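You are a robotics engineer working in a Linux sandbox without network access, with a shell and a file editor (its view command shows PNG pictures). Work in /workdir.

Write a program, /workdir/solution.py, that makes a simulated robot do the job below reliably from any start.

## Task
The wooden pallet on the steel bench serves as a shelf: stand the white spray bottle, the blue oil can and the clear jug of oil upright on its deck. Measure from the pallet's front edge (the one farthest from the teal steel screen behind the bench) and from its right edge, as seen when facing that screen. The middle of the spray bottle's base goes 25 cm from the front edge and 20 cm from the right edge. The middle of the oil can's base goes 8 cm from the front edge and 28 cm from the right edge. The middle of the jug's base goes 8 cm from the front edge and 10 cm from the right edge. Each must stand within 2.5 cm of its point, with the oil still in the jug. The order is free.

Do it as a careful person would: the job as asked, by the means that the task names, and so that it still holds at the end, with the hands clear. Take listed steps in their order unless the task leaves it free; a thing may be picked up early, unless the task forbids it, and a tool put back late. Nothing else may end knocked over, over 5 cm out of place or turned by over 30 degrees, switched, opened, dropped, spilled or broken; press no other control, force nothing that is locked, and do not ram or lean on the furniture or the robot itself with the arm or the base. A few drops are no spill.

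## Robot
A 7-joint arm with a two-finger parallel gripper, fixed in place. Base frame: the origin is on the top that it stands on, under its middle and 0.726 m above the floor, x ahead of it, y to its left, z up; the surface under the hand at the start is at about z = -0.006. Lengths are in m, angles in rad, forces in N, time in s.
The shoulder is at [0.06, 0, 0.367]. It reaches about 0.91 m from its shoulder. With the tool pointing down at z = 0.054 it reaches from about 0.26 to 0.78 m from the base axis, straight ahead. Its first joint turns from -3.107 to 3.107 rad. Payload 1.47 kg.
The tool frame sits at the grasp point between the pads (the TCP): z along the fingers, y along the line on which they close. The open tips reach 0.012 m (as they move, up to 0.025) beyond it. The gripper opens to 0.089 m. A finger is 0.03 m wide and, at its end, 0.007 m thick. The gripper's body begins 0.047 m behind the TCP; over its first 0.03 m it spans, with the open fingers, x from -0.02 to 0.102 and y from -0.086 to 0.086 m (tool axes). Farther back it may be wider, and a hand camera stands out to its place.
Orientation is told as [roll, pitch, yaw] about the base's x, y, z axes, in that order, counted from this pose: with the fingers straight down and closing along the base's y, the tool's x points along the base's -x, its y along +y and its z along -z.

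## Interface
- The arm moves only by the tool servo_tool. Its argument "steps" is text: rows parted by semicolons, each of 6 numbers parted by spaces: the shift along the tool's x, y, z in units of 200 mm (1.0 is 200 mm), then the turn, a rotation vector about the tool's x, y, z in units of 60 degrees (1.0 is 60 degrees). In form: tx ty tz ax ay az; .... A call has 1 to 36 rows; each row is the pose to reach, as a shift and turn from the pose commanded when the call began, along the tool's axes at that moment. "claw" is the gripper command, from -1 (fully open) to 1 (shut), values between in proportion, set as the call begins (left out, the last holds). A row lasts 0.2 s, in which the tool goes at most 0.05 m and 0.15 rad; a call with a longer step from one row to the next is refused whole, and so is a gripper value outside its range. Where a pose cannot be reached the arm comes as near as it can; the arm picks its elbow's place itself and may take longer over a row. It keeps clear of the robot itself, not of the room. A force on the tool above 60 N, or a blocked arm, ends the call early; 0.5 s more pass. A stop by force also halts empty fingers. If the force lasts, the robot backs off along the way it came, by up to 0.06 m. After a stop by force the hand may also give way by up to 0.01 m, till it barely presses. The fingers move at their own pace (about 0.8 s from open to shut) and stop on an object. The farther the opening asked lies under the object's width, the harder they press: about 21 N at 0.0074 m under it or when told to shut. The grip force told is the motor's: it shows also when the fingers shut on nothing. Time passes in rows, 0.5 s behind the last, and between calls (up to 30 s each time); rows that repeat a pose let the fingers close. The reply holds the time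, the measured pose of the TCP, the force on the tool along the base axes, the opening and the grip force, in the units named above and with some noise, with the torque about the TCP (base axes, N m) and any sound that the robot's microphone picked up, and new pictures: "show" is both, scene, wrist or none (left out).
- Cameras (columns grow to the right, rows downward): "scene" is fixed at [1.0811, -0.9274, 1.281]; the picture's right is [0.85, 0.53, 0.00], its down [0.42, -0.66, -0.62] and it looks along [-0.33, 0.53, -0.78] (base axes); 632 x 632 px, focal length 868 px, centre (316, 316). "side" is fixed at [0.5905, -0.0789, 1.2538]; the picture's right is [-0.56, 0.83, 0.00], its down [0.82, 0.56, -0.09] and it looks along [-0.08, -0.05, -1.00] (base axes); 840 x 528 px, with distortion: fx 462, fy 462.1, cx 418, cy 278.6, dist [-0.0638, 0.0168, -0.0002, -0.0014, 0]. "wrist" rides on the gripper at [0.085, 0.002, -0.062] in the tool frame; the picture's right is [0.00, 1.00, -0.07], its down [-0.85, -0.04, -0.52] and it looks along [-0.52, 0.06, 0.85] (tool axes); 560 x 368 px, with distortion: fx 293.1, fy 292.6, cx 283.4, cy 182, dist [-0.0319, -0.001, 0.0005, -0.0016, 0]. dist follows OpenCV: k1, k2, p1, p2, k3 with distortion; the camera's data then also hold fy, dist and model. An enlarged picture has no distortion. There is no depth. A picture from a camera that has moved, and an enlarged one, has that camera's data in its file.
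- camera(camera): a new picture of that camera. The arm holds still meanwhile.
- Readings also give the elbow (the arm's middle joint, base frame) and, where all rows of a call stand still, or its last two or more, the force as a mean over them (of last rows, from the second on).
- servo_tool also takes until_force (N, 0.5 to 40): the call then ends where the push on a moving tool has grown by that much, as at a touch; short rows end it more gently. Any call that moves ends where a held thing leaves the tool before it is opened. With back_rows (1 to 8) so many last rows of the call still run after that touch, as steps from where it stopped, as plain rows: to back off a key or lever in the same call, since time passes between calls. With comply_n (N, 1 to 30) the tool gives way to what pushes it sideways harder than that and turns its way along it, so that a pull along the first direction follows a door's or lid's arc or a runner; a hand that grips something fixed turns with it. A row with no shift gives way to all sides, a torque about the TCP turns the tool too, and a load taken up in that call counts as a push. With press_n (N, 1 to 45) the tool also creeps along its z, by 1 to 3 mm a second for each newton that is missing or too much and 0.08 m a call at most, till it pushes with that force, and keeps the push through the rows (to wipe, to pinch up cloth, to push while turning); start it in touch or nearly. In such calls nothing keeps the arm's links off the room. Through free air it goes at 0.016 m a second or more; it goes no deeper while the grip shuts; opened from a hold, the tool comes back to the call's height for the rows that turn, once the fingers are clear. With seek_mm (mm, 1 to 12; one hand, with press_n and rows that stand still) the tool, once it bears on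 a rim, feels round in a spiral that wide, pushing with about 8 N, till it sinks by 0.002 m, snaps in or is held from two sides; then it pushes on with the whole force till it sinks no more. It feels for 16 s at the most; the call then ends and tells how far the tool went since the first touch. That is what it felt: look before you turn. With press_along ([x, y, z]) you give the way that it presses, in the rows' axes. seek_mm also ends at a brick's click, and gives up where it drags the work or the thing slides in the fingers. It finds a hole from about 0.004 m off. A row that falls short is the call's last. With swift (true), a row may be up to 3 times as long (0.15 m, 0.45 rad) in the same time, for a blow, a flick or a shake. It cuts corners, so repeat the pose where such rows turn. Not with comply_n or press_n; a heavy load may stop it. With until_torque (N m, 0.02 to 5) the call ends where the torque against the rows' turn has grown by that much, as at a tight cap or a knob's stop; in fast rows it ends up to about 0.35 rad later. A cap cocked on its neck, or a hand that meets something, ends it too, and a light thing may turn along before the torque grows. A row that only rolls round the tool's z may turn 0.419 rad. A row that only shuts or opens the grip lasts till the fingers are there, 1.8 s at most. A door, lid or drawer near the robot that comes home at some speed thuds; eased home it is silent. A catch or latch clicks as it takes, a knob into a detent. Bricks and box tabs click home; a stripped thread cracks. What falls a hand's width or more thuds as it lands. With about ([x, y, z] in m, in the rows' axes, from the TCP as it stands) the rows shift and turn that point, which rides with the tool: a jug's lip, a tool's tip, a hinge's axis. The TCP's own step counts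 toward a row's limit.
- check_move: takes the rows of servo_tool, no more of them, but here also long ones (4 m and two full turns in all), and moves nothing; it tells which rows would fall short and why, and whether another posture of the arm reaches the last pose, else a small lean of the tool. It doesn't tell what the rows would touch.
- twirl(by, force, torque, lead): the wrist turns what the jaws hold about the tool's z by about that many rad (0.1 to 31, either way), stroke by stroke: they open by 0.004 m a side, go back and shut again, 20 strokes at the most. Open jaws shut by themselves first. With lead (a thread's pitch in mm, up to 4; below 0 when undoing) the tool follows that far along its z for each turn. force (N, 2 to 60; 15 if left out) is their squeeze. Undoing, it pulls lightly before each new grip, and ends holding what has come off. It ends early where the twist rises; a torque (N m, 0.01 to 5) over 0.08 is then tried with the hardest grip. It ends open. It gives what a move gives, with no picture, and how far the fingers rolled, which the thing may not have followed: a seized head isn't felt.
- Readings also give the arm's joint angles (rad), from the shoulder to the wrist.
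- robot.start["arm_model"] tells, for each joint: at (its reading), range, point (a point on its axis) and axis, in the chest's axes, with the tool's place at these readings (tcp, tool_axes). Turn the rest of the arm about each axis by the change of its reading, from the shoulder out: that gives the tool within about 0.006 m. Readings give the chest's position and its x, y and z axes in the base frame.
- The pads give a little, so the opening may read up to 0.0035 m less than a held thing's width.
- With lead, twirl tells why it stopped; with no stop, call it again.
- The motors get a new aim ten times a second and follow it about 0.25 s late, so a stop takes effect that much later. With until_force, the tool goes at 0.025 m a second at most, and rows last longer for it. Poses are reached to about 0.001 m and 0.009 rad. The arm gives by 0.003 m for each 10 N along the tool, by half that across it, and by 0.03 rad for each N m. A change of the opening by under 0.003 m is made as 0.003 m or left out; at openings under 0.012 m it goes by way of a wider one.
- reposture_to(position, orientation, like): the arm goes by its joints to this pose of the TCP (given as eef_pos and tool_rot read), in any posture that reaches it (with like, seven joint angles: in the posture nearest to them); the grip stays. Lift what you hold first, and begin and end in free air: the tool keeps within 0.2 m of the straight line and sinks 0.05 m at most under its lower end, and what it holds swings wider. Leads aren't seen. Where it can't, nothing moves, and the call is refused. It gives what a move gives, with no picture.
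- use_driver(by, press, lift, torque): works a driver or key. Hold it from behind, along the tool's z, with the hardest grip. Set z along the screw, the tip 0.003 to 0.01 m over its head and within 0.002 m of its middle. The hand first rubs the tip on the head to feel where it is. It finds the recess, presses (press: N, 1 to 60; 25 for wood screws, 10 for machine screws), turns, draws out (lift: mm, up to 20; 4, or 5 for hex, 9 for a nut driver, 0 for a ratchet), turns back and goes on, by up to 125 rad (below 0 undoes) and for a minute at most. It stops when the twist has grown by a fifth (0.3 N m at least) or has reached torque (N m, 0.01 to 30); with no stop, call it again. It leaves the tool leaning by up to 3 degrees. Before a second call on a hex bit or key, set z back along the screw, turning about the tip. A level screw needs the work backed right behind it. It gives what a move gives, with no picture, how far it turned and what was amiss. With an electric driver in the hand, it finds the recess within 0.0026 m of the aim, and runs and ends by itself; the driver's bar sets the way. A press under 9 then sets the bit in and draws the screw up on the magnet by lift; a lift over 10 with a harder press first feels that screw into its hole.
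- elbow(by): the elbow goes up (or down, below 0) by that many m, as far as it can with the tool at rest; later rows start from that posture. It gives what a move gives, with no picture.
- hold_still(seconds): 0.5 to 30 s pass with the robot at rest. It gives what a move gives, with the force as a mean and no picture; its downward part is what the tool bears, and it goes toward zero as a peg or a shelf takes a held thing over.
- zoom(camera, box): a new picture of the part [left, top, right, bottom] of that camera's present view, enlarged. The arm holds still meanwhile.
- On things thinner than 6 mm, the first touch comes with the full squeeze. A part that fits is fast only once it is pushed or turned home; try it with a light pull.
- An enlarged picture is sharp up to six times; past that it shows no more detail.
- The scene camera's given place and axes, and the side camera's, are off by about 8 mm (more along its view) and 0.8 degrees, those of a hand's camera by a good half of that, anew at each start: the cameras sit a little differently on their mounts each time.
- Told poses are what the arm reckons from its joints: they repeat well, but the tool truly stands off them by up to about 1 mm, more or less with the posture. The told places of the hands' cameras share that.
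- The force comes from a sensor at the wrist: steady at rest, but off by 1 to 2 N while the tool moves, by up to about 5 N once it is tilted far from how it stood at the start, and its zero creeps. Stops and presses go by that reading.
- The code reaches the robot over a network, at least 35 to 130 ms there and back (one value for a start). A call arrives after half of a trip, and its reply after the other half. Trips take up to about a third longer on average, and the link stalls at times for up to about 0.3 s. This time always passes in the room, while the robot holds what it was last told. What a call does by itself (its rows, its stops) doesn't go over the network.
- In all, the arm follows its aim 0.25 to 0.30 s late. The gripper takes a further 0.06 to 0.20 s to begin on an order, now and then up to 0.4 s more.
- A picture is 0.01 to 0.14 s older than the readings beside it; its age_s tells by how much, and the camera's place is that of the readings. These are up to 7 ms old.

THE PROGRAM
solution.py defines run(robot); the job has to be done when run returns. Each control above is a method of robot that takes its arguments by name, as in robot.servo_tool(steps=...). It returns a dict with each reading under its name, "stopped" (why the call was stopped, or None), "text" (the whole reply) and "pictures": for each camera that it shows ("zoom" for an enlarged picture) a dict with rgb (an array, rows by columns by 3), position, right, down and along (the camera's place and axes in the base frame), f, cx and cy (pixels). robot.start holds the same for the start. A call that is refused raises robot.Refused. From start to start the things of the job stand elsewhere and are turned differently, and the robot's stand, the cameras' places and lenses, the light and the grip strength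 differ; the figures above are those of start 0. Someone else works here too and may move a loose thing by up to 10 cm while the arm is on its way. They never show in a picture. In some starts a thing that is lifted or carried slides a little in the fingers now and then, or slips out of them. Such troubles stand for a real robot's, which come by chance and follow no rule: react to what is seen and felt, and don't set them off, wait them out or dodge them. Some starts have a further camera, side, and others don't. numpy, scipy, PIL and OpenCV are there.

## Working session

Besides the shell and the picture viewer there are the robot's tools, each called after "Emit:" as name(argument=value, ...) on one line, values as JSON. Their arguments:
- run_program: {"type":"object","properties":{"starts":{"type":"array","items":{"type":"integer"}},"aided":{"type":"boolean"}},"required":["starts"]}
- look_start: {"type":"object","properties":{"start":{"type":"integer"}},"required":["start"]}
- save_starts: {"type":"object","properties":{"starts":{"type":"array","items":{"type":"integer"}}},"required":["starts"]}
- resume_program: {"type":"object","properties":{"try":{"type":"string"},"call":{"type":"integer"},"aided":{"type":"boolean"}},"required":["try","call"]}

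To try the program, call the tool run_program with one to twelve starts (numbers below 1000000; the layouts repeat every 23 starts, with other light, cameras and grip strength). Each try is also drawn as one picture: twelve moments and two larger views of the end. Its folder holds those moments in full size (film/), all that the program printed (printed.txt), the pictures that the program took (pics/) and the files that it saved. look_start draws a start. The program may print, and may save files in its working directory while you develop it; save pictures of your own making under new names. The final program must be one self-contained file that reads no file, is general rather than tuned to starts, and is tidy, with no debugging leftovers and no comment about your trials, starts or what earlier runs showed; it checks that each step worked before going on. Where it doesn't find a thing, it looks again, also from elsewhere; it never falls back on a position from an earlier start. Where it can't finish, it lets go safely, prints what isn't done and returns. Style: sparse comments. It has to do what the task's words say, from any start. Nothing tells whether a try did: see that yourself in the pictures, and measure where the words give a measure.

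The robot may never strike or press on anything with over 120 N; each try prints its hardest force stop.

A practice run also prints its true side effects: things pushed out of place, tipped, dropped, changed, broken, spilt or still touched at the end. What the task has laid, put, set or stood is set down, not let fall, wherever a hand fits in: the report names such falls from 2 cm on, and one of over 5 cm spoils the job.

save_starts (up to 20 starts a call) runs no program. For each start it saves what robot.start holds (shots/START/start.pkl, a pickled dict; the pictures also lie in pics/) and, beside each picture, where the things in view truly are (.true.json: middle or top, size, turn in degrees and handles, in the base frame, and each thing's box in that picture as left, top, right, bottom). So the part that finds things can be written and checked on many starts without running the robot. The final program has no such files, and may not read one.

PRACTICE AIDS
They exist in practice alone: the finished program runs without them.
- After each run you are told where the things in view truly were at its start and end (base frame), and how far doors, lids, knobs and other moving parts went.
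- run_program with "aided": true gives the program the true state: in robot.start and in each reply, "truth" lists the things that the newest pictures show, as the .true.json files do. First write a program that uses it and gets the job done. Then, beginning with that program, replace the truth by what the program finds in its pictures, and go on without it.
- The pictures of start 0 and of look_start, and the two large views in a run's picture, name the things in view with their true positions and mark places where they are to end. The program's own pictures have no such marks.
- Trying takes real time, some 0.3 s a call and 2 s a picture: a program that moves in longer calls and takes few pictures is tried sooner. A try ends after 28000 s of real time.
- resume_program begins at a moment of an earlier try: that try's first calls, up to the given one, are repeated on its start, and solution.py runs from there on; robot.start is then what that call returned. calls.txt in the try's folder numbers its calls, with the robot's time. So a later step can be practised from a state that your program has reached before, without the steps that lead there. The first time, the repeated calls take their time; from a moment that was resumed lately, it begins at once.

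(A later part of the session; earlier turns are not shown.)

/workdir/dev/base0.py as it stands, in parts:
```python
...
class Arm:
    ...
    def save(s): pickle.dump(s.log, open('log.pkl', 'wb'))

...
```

View /workdir/dev/sheet044_0.png

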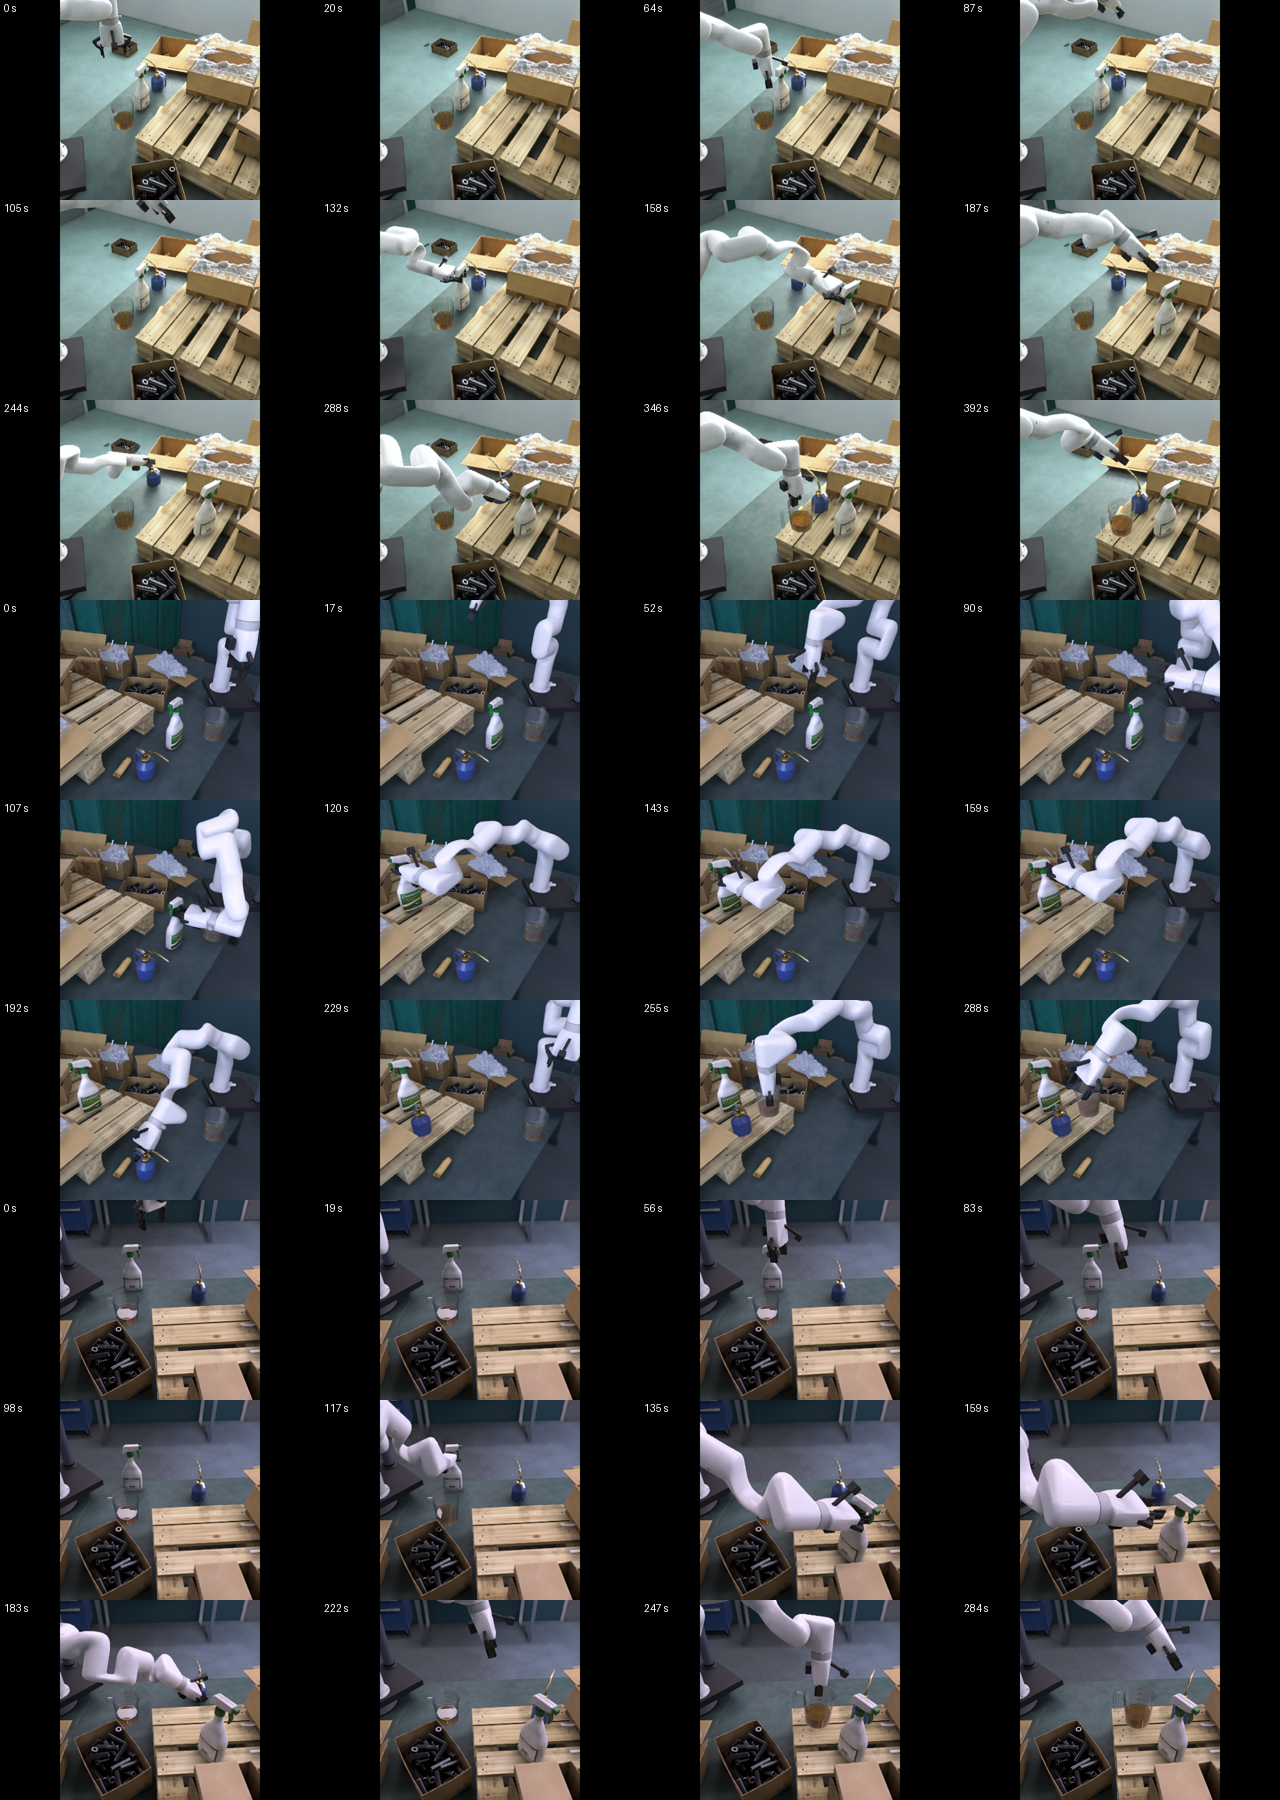

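View /workdir/dev/sheet044_1.png

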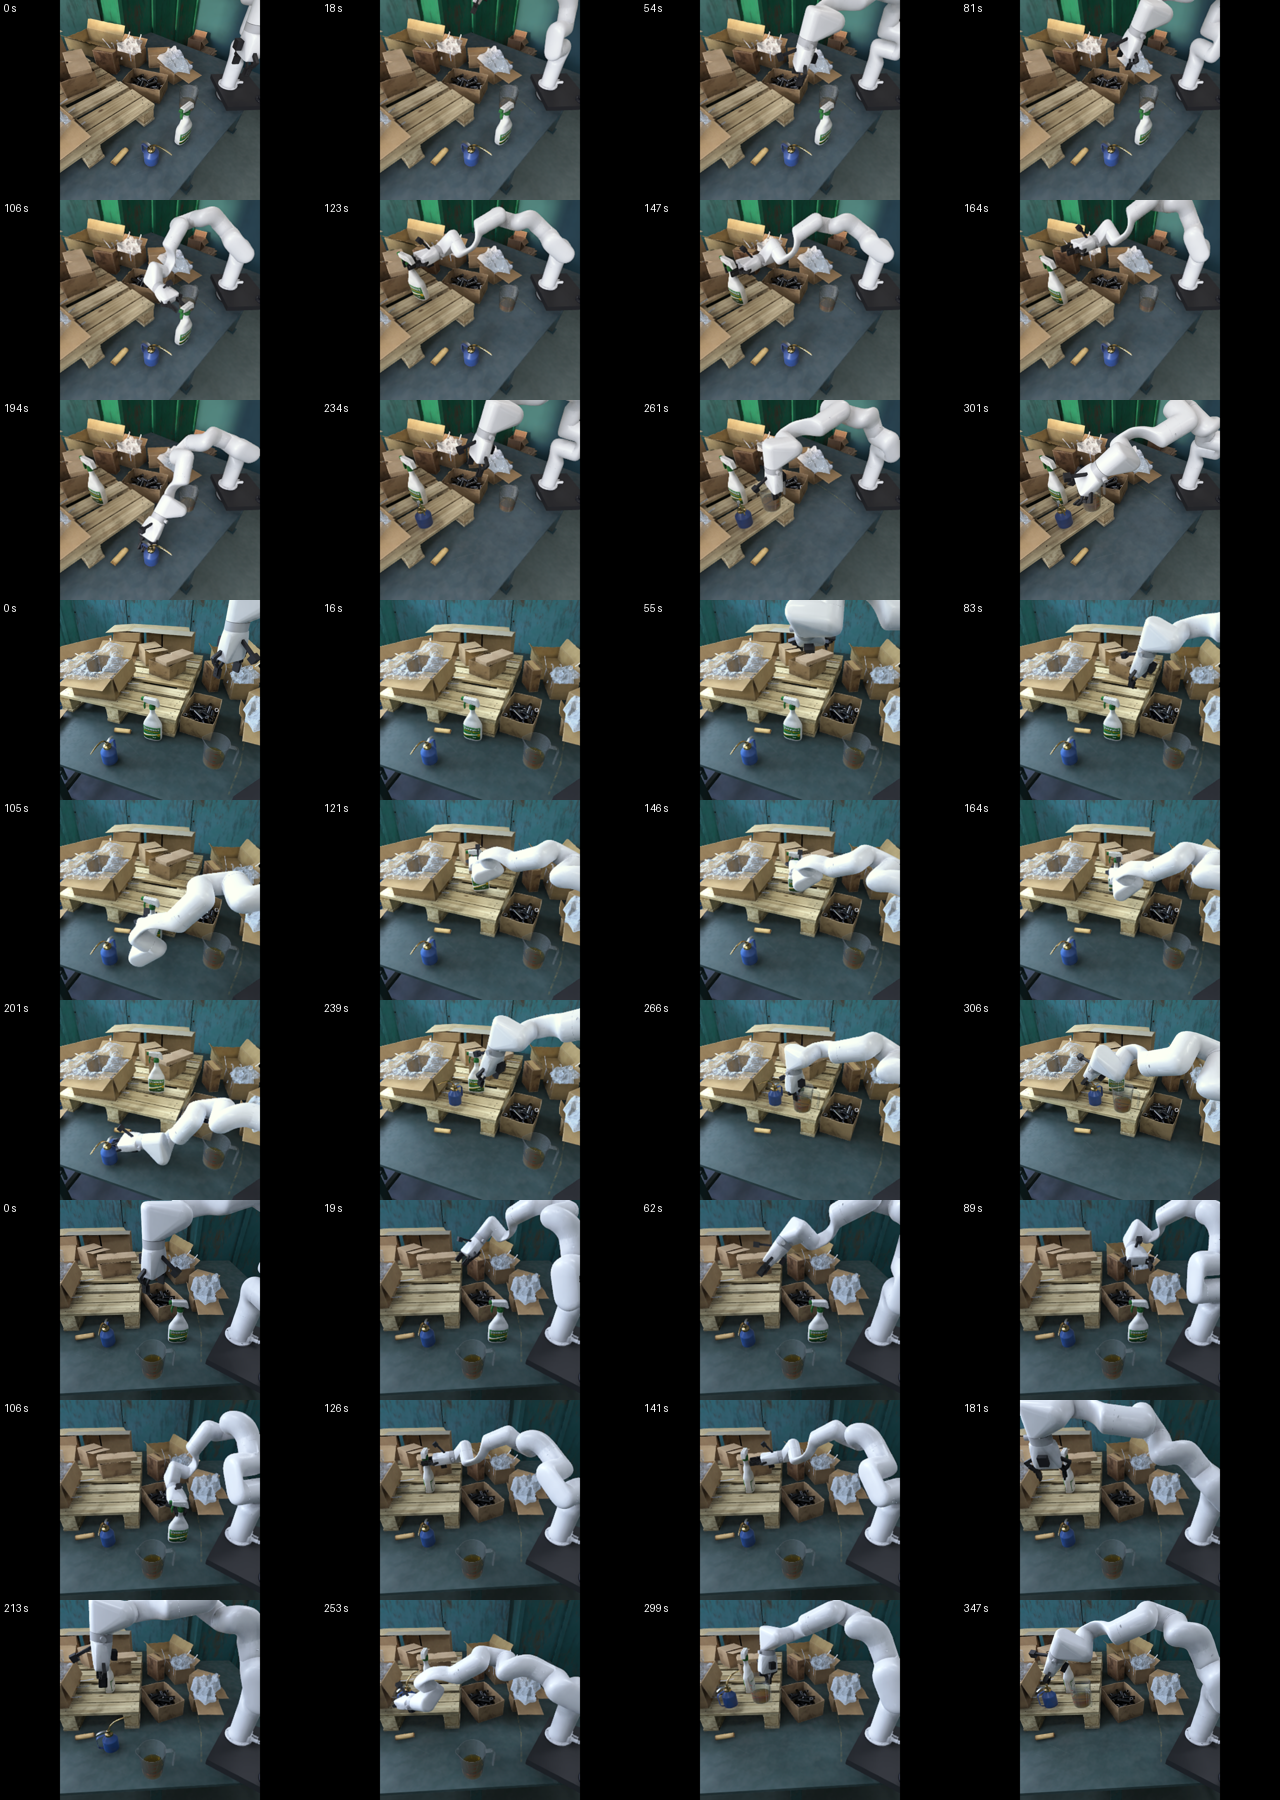

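View /workdir/dev/sheet044_2.png

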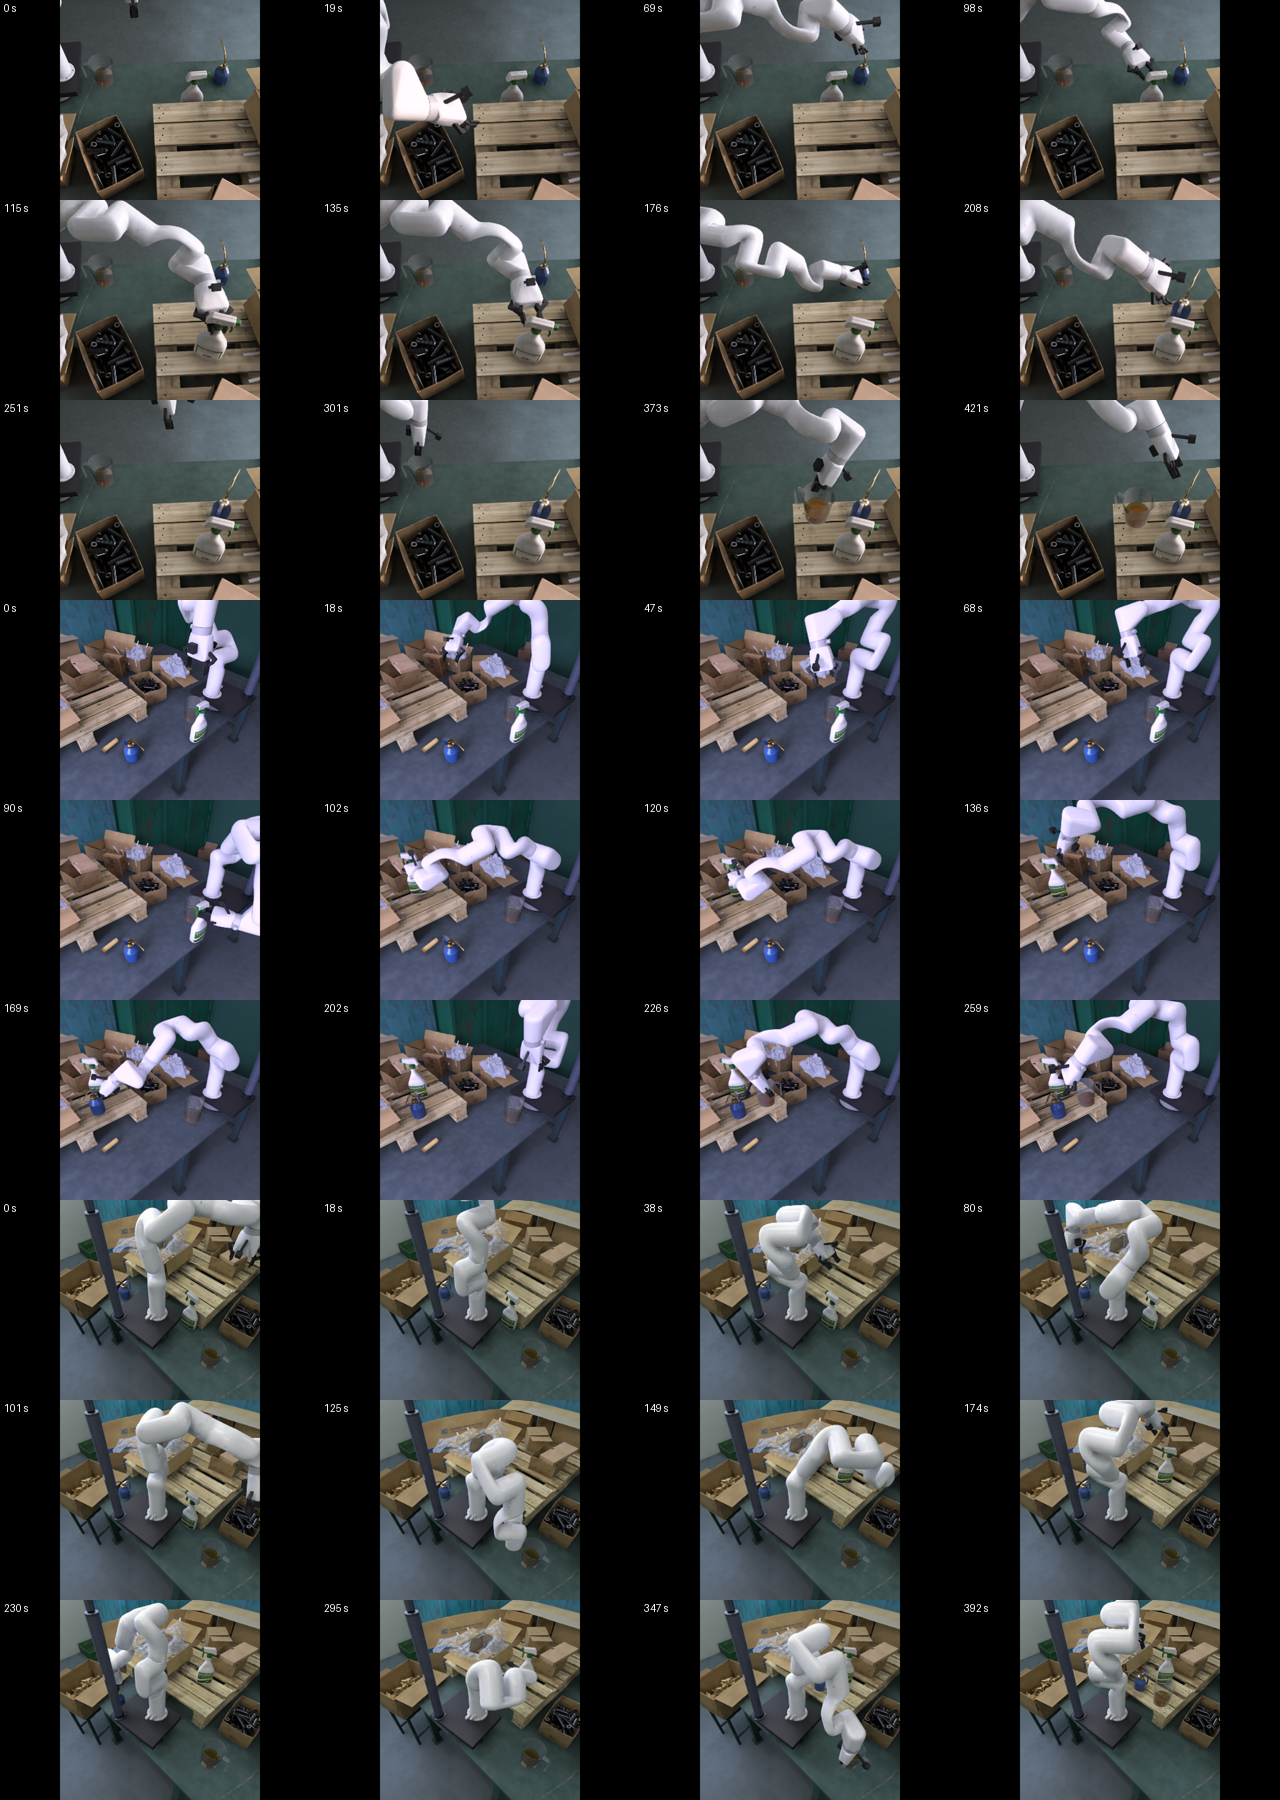

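View /workdir/dev/sheet044_3.png

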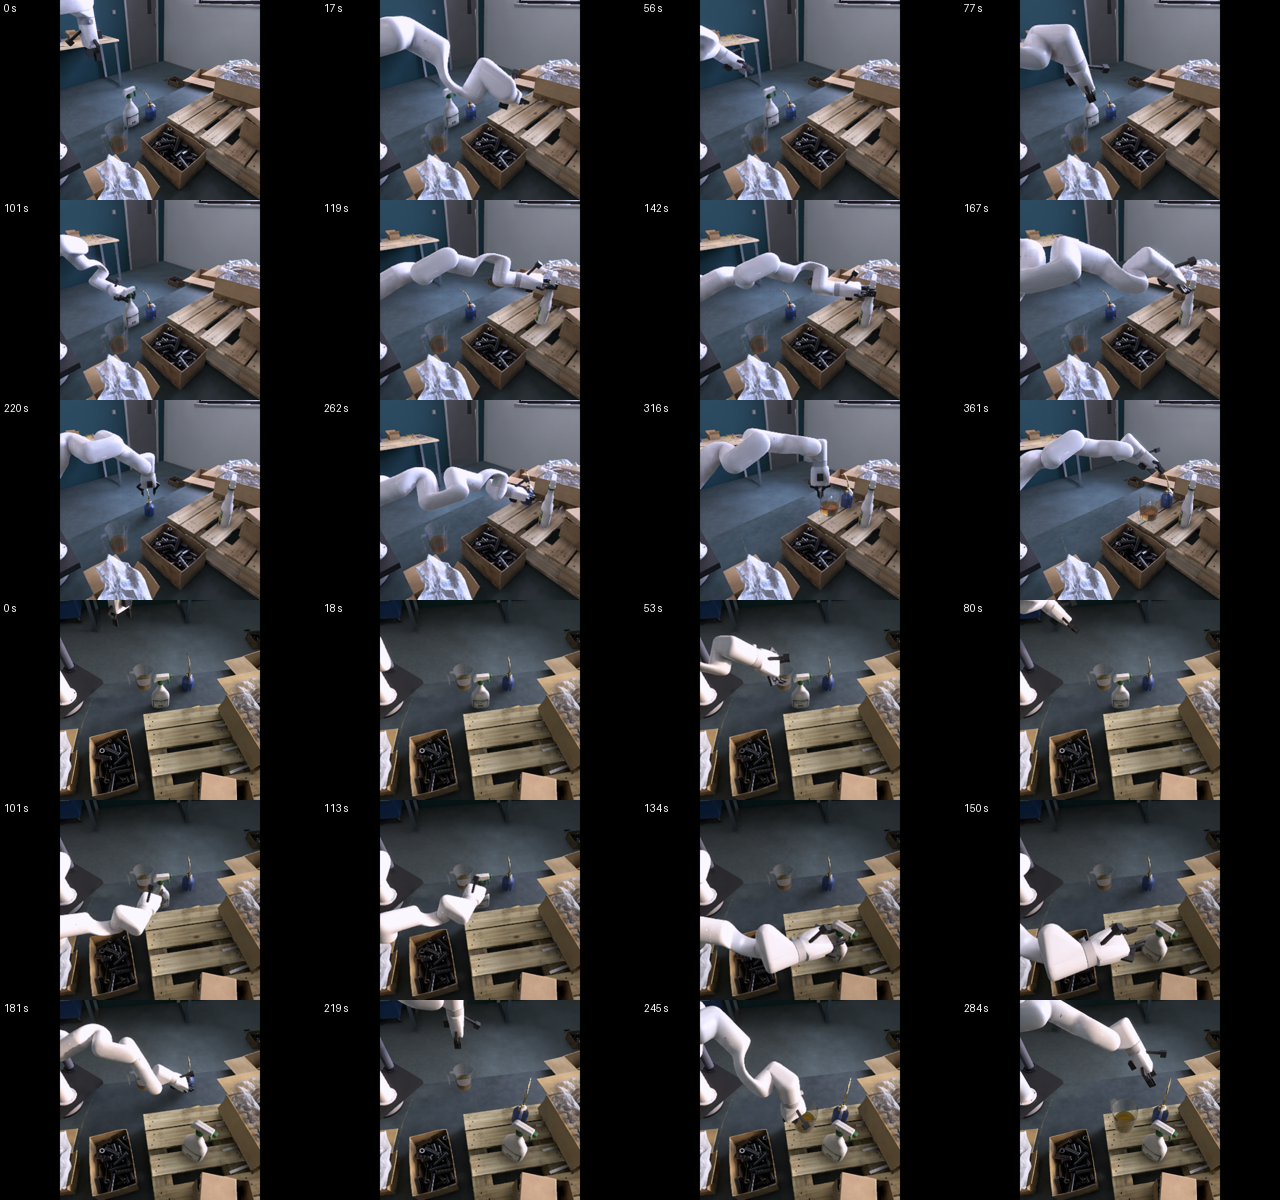

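```bash
cd /workdir && cat src/g_job.py
```

```text
# ---------------------------------------------------------------- the job

SURVEY_POSTURE = np.array([0, -0.35, 0, 1.8, 0, 1.1, 0])
SURVEY_BEARINGS = ((-1.4, -0.7, 0.0, 0.7, 1.4), (-2.4, -1.75, -1.05, -0.35, 0.35, 1.05, 1.75))
GOOD_ENOUGH = (0.012, 0.012, 0.012, 0.014, 0.014, 0.016, 0.018, 0.018, 0.022)  # by the number of tries made
MOST_TRIES = len(GOOD_ENOUGH) - 1
FAR = 0.78


class Job:
    def __init__(self, robot):
        self.robot = robot
        self.arm = Arm(robot)
        self.camera = Camera(robot, self.arm)
        self.things = self.bottle, self.can, self.jug = SprayBottle(), OilCan(), Jug()
        self.pallet, self.litter = None, ()
        self.viewpoints = [(20, -20), (30, -8), (8, -30), (14, -14)]
        self.failed_grasps, self.unchecked, self.last = [], [], None

    def room(self, task=None):
        return Room(self.arm.chain, self.pallet, self.things, task, self.litter)

    def survey(self, bearings):
        return [self.camera.view() for bearing in sorted(bearings, reverse=bool(self.arm.tool[1, 3] > 0))
                if self.arm.travel(self.room(), SURVEY_POSTURE + bearing * np.eye(7)[0])]

    def look_at(self, point, size, side, roll=0, nearest=0.25):
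        """A view of the point from above, leaning to the side and rolled by about these degrees, if there is one."""
        chain, room = self.arm.chain, self.room()
        distances = nearest + np.array([0, 0.05, 0.1, 0.17, 0.25])
        distance, back, lean = np.array(list(product(distances, range(-40, 61, 12), (1, 0.6)))).T
        eyes = (upright(point, chain.bearing(point)) @ turn(np.outer(np.radians(side) * lean, [1, 0, 0]))
                @ turn(np.outer(np.radians(back), [0, -1, 0])) @ turn(np.radians(roll - 90) * UP)
                @ shift(np.outer(distance, UP)) @ turn([np.pi, 0, 0]))
        poses = eyes @ np.linalg.inv(self.camera.mount)
        costs = 5 * distance + np.abs(back - 8) / 60 - 2 * lean
        high = np.flatnonzero(poses[:, 2, 3] > TRAVEL_HEIGHT - 0.06)
        index, angles = chain.postures(poses[high])
        if len(index):
            index = high[index]
            costs = (costs[index] + chain.strain(angles) + crowding(room.arm_gap(angles, self.arm.opening))
                     + 40 * chain.blocking(angles, origin(eyes[index]), point))
            for k in np.argsort(costs)[:np.isfinite(costs).sum():20][:4]:
                if self.arm.travel(room, angles[k]):
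                    return [self.camera.view(size / distance[index[k]])]
        return []

    def find_pallet(self):
        """Find the pallet and true up the camera; gives the wide views taken for it."""
        camera, wide = self.camera, []
        for bearings in SURVEY_BEARINGS:
            wide += self.survey(bearings)
            self.pallet, quality = spot_pallet(wide)
            corner = origin(self.pallet @ shift([-0.1, 0.1, 0]))
            sides = (20, 0, -20) if quality > 0.25 else ()
            close = [view for side in sides for view in self.look_at(corner, 0.2, side, roll=2.5 * side)]
            if len(close) > 1:
                camera.correction = mount_correction(wide + close)
                camera.adjust(wide + close)
                self.pallet, quality = fit_pallet(close, self.pallet)
                if quality > 0.9:
                    camera.cast = colour_cast(wide + close, self.pallet)
                    return wide
            self.pallet = None
        raise Setback("the pallet wasn't found")

    def sweep(self):
        """Wide views of the bench before the pallet, and of the deck's front."""
        points = transform(self.pallet, np.array([(x, -0.12, -0.05) for x in (0.25, 0.0, -0.25, -0.5)]))
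        return [view for point in points for view in self.look_at(point, 1.0, 0, nearest=0.45)]

    def sight(self, thing, views, near, reach, sizing=False):
        self.camera.adjust(views, thing.leniency)
        sighting = views and search_any_way_up(thing, views, self.room(thing), near, reach, sizing)
        if sighting:
            thing.pose, thing.scale = sighting.pose, sighting.scale
        return bool(sighting)

    def measure_at(self, thing, point):
        """Measure the thing in two close views, which are taken anew till they are aimed at it."""
        for _ in range(3):
            size = 0.17 if thing.fallen() else 0.14
            views = [view for side in self.viewpoints[0] for view in self.look_at(point, size, side)]
            if not self.sight(thing, views, point, 0.25, sizing=True):
                self.viewpoints.append(self.viewpoints.pop(0))
                return False
            if np.linalg.norm(thing.point(thing.middle) - point) < 0.05:
                break
            point = thing.point(thing.middle)
        return True

    def measure(self, thing):
        """Look for the thing where it was last, then round about there, then everywhere."""
        def found_in(views, near, reach):
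            return self.sight(thing, views, near, reach) and self.measure_at(thing, thing.point(thing.middle))

        def found_nearby(point):
            return self.measure_at(thing, point) or found_in(
                [view for side in (-12, 12) for view in self.look_at(point, 1.0, side, 3 * side, 0.45)], point, 0.5)

        def found_anywhere(near):
            swept = self.sweep()
            if found_in(swept, near, 1.2):
                return True
            surveyed = self.survey(SURVEY_BEARINGS[thing.tries % 2])
            return found_in(surveyed, near, 1.2) or any(
                self.measure_at(thing, point) for point in glimpses(thing, swept + surveyed, self.room(thing), near, 1))

        thing.measured = (thing.pose is not None and found_nearby(thing.point(thing.middle))
                          or found_anywhere(self.arm.chain.shoulder))
        if not thing.measured:
            thing.pose = None
            thing.tries += 3
            thing.leniency += 0.8
            raise Setback(f"the {thing.name} wasn't found")

    def watch(self, task=None):
        """Make sure that the thing, or else all that is in view, still stands where it was measured."""
        view = self.camera.view()
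        for thing in [task] if task else self.things:
            self.camera.adjust([view], thing.leniency)
            if thing.pose is not None and has_moved(thing, view, self.room(thing), must_show=thing is task):
                thing.measured = False
                raise Setback(f"the {thing.name} isn't where it was")

    def approach(self, pick):
        """Bring the open jaws round the thing and plan the carry from there, or else draw back."""
        arm, thing, grasp = self.arm, pick.thing, pick.grasp
        if not arm.travel(self.room(), pick.posture):
            raise Setback("there is no clear way to it")
        self.watch()
        before = thing.pose @ shift(grasp.back_off) @ grasp.pose
        if not arm.move(line(arm.aim, before)):
            raise Setback("the hand didn't get near it")
        self.watch(thing)
        arm.set_opening(grasp.opening)
        try:
            if not arm.move(line(arm.aim, thing.pose @ grasp.pose, step=0.01), until_force=7):
                raise Setback("the hand met something")
            self.watch(thing)
            carry = plan_carry(pick.room, thing, arm.angles[None], [grasp], np.zeros(1), pick.way)
            if not carry:
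                raise Setback("it can't be carried from this posture")
            return carry
        except Setback:
            arm.move(line(arm.aim, before, step=0.012))
            raise

    def carry(self, pick, carry):
        """Grip the thing and set it down at the carry's end or, if the way is barred, where it was."""
        arm, thing, grasp = self.arm, pick.thing, pick.grasp
        untwisted = grasp.swing and arm.mean_twist()
        start, empty = arm.aim, arm.weigh(tare=True)
        arm.set_opening(0)
        width = arm.opening
        if not grasp.widths[0] < width < grasp.widths[1]:
            raise Setback(f"the jaws shut to {width:.3f} m")
        path = paced([start, *carry.across])
        arrived = arm.move(path, until_force=25) if thing.fallen() else arm.move(path)
        loaded = arm.weigh(tare=True)
        if (arm.opening < grasp.widths[0] or arm.grip < 5) and (not arrived or loaded < empty + 1.5):
            raise Setback("it left the hand")
        if not arrived:
            stop = np.argmin(np.linalg.norm(np.array(path) - arm.tool, axis=(1, 2)))
            arm.move(paced([arm.aim, *path[:max(stop, 1)][::-1]], step=0.015), until_force=12)
            self.touch_down(start, grasp)
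            raise Setback("the way was barred")
        if grasp.swing and arm.opening > width + 0.001:
            self.straighten(grasp, untwisted)
        self.touch_down(carry.down, grasp)
        slid = arm.tool[2, 3] - carry.down[2, 3]
        if grasp.swing and slid > 0.005:
            self.swing_foot_out(grasp, min(16 * (slid - 0.004), 0.09))
            self.touch_down(carry.down, grasp)

    def straighten(self, grasp, untwisted):
        """Roll the hand till the thing hangs straight down from it."""
        arm = self.arm
        for _ in range(2):
            roll = turn(np.clip((arm.mean_twist() - untwisted) / grasp.swing, -0.15, 0.15) * UP)
            arm.move(line(arm.aim, arm.aim @ roll, step_angle=0.04))
            grasp.pose = grasp.pose @ roll

    def swing_foot_out(self, grasp, angle):
        """Right a bottle that has slid down onto its head, and so hangs with its foot toward the hand."""
        arm = self.arm
        lifted = shift(0.012 * UP) @ arm.aim
        pitch = turn(angle * unit(np.cross(lifted[:3, 2], UP)) @ lifted[:3, :3])
        if arm.move(line(arm.aim, lifted, step=0.006) + line(lifted, lifted @ pitch, step_angle=0.03), until_force=15):
            grasp.pose = grasp.pose @ pitch

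    def touch_down(self, pose, grasp):
        """Lower the hand to the pose's height, and past it, till something bears the held thing."""
        arm = self.arm
        loaded = arm.weigh(tare=True)
        lowest = shift((pose[2, 3] - arm.aim[2, 3] - grasp.overrun) * UP) @ arm.aim
        for _ in range(4):
            height = arm.tool[2, 3]
            arm.move(line(arm.aim, lowest, step=0.005), until_force=8)
            if arm.weigh() < loaded - 1 or height - arm.tool[2, 3] < 0.003:
                break

    def open_jaws(self, thing, grasp):
        """Free the jaws of the thing; gives the shift by which they can draw off."""
        arm, slid = self.arm, 0.0
        held = arm.tool @ np.linalg.inv(grasp.pose)
        if lean_of(held) < 3 * FALLEN_LEAN:
            thing.pose = upright([*origin(held)[:2], self.room().ground(origin(held)[None])[0]], yaw_of(held))
            slid = np.clip(held[2, 3] - thing.pose[2, 3], 0, 0.025)
        back_off = held[:3, :3] @ grasp.back_off
        arm.set_opening(grasp.opening)
        if grasp.sink:
            sunk = shift(-(slid + grasp.sink) * held[:3, 2]) @ arm.aim
            if grasp.swing:
                sunk = sunk @ turn(np.arctan(sunk[2, 1] / sunk[2, 0]) * UP)
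            arm.move(line(arm.aim, sunk, step=0.005), until_force=15)
            arm.give_way(14)
        return back_off

    def let_go(self, thing, grasp):
        """Draw the jaws off the thing. If it leans on them and comes along, straighten it and set it down anew."""
        arm = self.arm
        for tries_left in range(3, -1, -1):
            back_off = self.open_jaws(thing, grasp)
            if not grasp.swing:
                arm.move(line(arm.aim, shift(back_off) @ arm.aim, step=0.01))
                return
            untwisted = arm.mean_twist()
            if arm.work_free(back_off) or not tries_left:
                return
            rest = shift(-back_off / 2) @ arm.aim
            arm.move(line(arm.aim, rest, step=0.005))
            arm.set_opening(0)
            if arm.move(line(arm.aim, shift(0.025 * UP) @ rest, step=0.008)):
                self.straighten(grasp, untwisted)
                self.touch_down(rest, grasp)

    def plan(self, thing):
        """A pick of the thing. Where no firm hold can be had as it stands, it is shifted first."""
        room, grasps = self.room(thing), thing.grasps()
        for grasp, failed in product(grasps, self.failed_grasps):
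            grasp.cost += 0.7 * np.allclose(grasp.pose, failed.pose, atol=0.02)
        wanted = [grasp for grasp in grasps if grasp.firm or thing.fallen() or thing.tries > 5]
        return (plan_pick(room, thing, wanted) or plan_shift(room, thing, grasps, wanted)
                or plan_pick(room, thing, grasps) or thing is self.can and self.plan_fetch())

    def plan_fetch(self):
        """A pick that brings the can nearer, if it stands beyond the hand's reach."""
        chain, can, jug = self.arm.chain, self.can, self.jug
        if can.fallen() or chain.distance(origin(can.pose)) < FAR or not jug.measured:
            return None
        return plan_hook(Room(chain, self.pallet, [self.bottle, jug], jug), jug, can)

    def handle(self, pick):
        thing = pick.thing
        thing.measured, self.last = False, thing
        self.unchecked = [other for other in self.things if other is not thing]
        try:
            carry = self.approach(pick)
            try:
                self.carry(pick, carry)
            finally:
                self.let_go(thing, pick.grasp)
        except Setback as setback:
            print(f"{thing.name}: {setback}")
            self.failed_grasps.append(pick.grasp)
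            self.doubt()
        finally:
            self.arm.rise(self.room())
            self.arm.set_opening(FULL_OPENING)

    def doubt(self):
        """Have the things measured again that the arm has worked beside."""
        while self.unchecked:
            self.unchecked.pop().measured = False

    def in_place(self, thing):
        return thing.measured and thing.miss(self.pallet) < GOOD_ENOUGH[min(thing.tries, MOST_TRIES)]

    def step(self):
        """Measure what is in doubt and move one thing; tells whether there may be more to do."""
        for thing in sorted(self.things, key=lambda thing: thing is not self.last):
            if not thing.measured and (thing.pose is not None or thing.tries < MOST_TRIES):
                self.measure(thing)
        for thing in self.things:
            pick = thing.measured and not self.in_place(thing) and thing.tries < MOST_TRIES and self.plan(thing)
            if pick:
                thing.tries, thing.measured = thing.tries + 1, False
                self.handle(pick)
                return True
        more = bool(self.unchecked)
        self.doubt()
        return more

    def work(self):
        views = self.find_pallet()
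        self.litter = spot_litter(views, self.pallet)
        for thing in self.things:
            self.sight(thing, views, self.arm.chain.shoulder, 1.2)
        for _ in range(30):
            try:
                if not self.step():
                    break
            except (Setback, self.robot.Refused) as setback:
                print(setback)
                self.arm.rise(self.room())

    def report(self):
        for thing in self.things:
            if self.in_place(thing):
                print(f"The {thing.name} stands {1000 * thing.miss(self.pallet):.0f} mm from its point.")
            elif thing.pose is None:
                print(f"Not done: the {thing.name} wasn't found.")
            else:
                print(f"Not done: the {thing.name} doesn't stand on its point.")


def run(robot):
    job = Job(robot)
    try:
        job.work()
    except (Setback, robot.Refused) as setback:
        print(setback)
    job.report()
```

```bash
cd /workdir && grep -n "def plan_hook" -A48 src/c_plan.py; for d in runs/*; do n=${d##*start}; if [ $((n % 23)) -eq 1 ] 2>/dev/null; then echo "$d: $(tail -1 $d/calls.txt | cut -c1-40)"; fi; done; sed -n 100,135p runs/044_start307810/calls.txt | cut -c1-110
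```

```text
425:def plan_hook(room, jug, can):
426-    """A pick that draws a far can nearer with its spout wedged behind the jug's handle, and puts the jug back."""
427-    def hooked(pose, skew):
428-        return pose @ upright(can.scale * can.spout, side * (np.pi / 2 - skew)) @ shift(-jug.scale * jug.hook)
429-
430-    side, picks = np.sign(wrap(room.chain.bearing(origin(can.pose)) - yaw_of(can.pose))), []
431-    for place, skew, sense in product(nearer_places(room, can), (0.5, 0.3, 0.1, -0.15), (1, -1)):
432-        end = place @ turn(-side * np.pi / 2 * UP)
433-        squared = upright(origin(blend(can.pose, end, 0.3)), yaw_of(end))
434-        tow = [hooked(can.pose, skew), hooked(squared, jug.wedging), hooked(end, jug.wedging), hooked(end, 0.1)]
435-        aside = shift(-0.08 * place[:3, 0]) @ tow[-1]
436-        spin = (yaw_of(aside) - yaw_of(jug.pose)) % (2 * np.pi * sense)
437-        out = upright(np.linspace(origin(jug.pose), origin(aside), 24), yaw_of(jug.pose) + np.linspace(0, spin, 24))
438-        out[:, 2, 3] = room.pallet[2, 3] - PALLET_HEIGHT
439-        out[:, 2, 3] += room.ramp(transform(out, jug.coarse_skin)).max(1).clip(0) + CARRY_CLEARANCE
440-        aside, before, after = shift(0.05 * UP) @ np.array([aside, tow[0], tow[-1]])
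441-        legs = [out[-1], aside, before, *tow, after, aside, out[-1]]
442-        way = [pose for a, b in zip(legs, legs[1:]) for pose in paced([a, b], step=0.012, step_angle=0.06)]
443-        picks.append(plan_pick(room, jug, jug.grasps((25, 32, 39, 46)), np.array([*out, *way, *out[::-1], jug.pose])))
444-    return cheapest(picks)
runs/010_start208: 81 132.2 s zoom
runs/021_start1013: 103 207.7 s zoom
runs/023_start1013: 256 543.1 s zoom
runs/024_start1013: 137 269.3 s camera
runs/025_start1036: 192 441.2 s zoom
runs/025_start1059: 179 391.6 s zoom
runs/025_start1082: 203 449.8 s zoom
runs/041_start498710: 190 395.5 s zoom
runs/044_start307810: 233 518.5 s zoom
100 236.2 s servo_tool
101 239.3 s servo_tool
102 241.3 s servo_tool
103 243.2 s reposture_to
104 244.9 s reposture_to
105 245.0 s zoom
106 246.7 s reposture_to
107 248.1 s reposture_to
108 248.2 s zoom
109 254.0 s reposture_to
110 255.3 s reposture_to
111 255.4 s zoom
112 257.0 s reposture_to
113 258.6 s reposture_to
114 258.6 s zoom
115 265.1 s reposture_to
116 266.5 s reposture_to
117 266.6 s zoom
118 268.3 s reposture_to
119 269.9 s reposture_to
120 270.0 s zoom
121 280.3 s reposture_to
122 280.3 s camera
123 283.4 s servo_tool
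124 283.4 s camera
125 285.5 s servo_tool
126 288.1 s servo_tool
127 288.2 s camera
128 290.9 s hold_still
129 292.5 s servo_tool
130 308.7 s servo_tool
131 309.8 s hold_still
132 311.0 s hold_still
133 312.1 s servo_tool
134 313.2 s hold_still
135 314.8 s servo_tool
```

```bash
cd /workdir && python3 -c "
from PIL import Image
import glob
fs=['runs/044_start307810/film/06_196s.png','runs/044_start307810/film/07_239s.png','runs/044_start307810/film/08_309s.png']+glob.glob('runs/044_start98523/film/10_*')
im=Image.new('RGB',(1264,1264))
for i,f in enumerate(fs): im.paste(Image.open(f).resize((632,632)),(632*(i%2),632*(i//2)))
im.save('dev/tow044.png')"
```

```text
(no output)
```

View /workdir/dev/tow044.png

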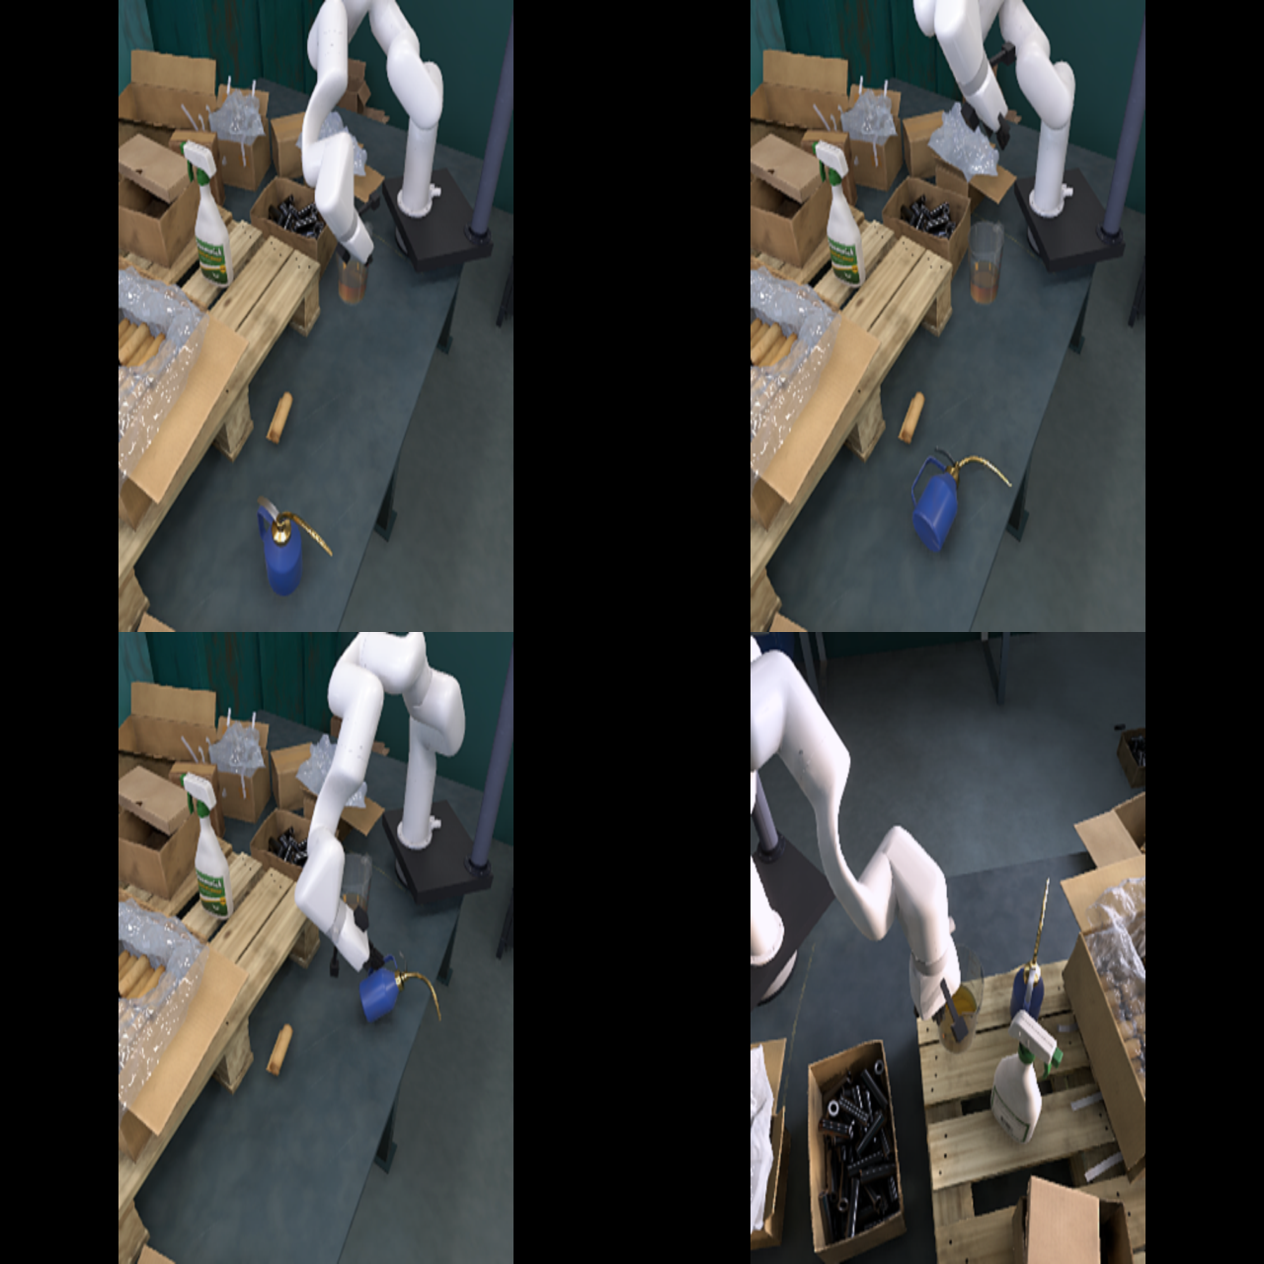

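```bash
cd /workdir && python3 -c "
from PIL import Image
ds=['runs/025_start1036','runs/025_start1082','runs/041_start498710']
im=Image.new('RGB',(1280,400*len(ds)))
for i,d in enumerate(ds): im.paste(Image.open(d+'/film.png').crop((0,200,1280,600)),(0,400*i))
im.save('dev/tow_old.png')"
```

```text
(no output)
```

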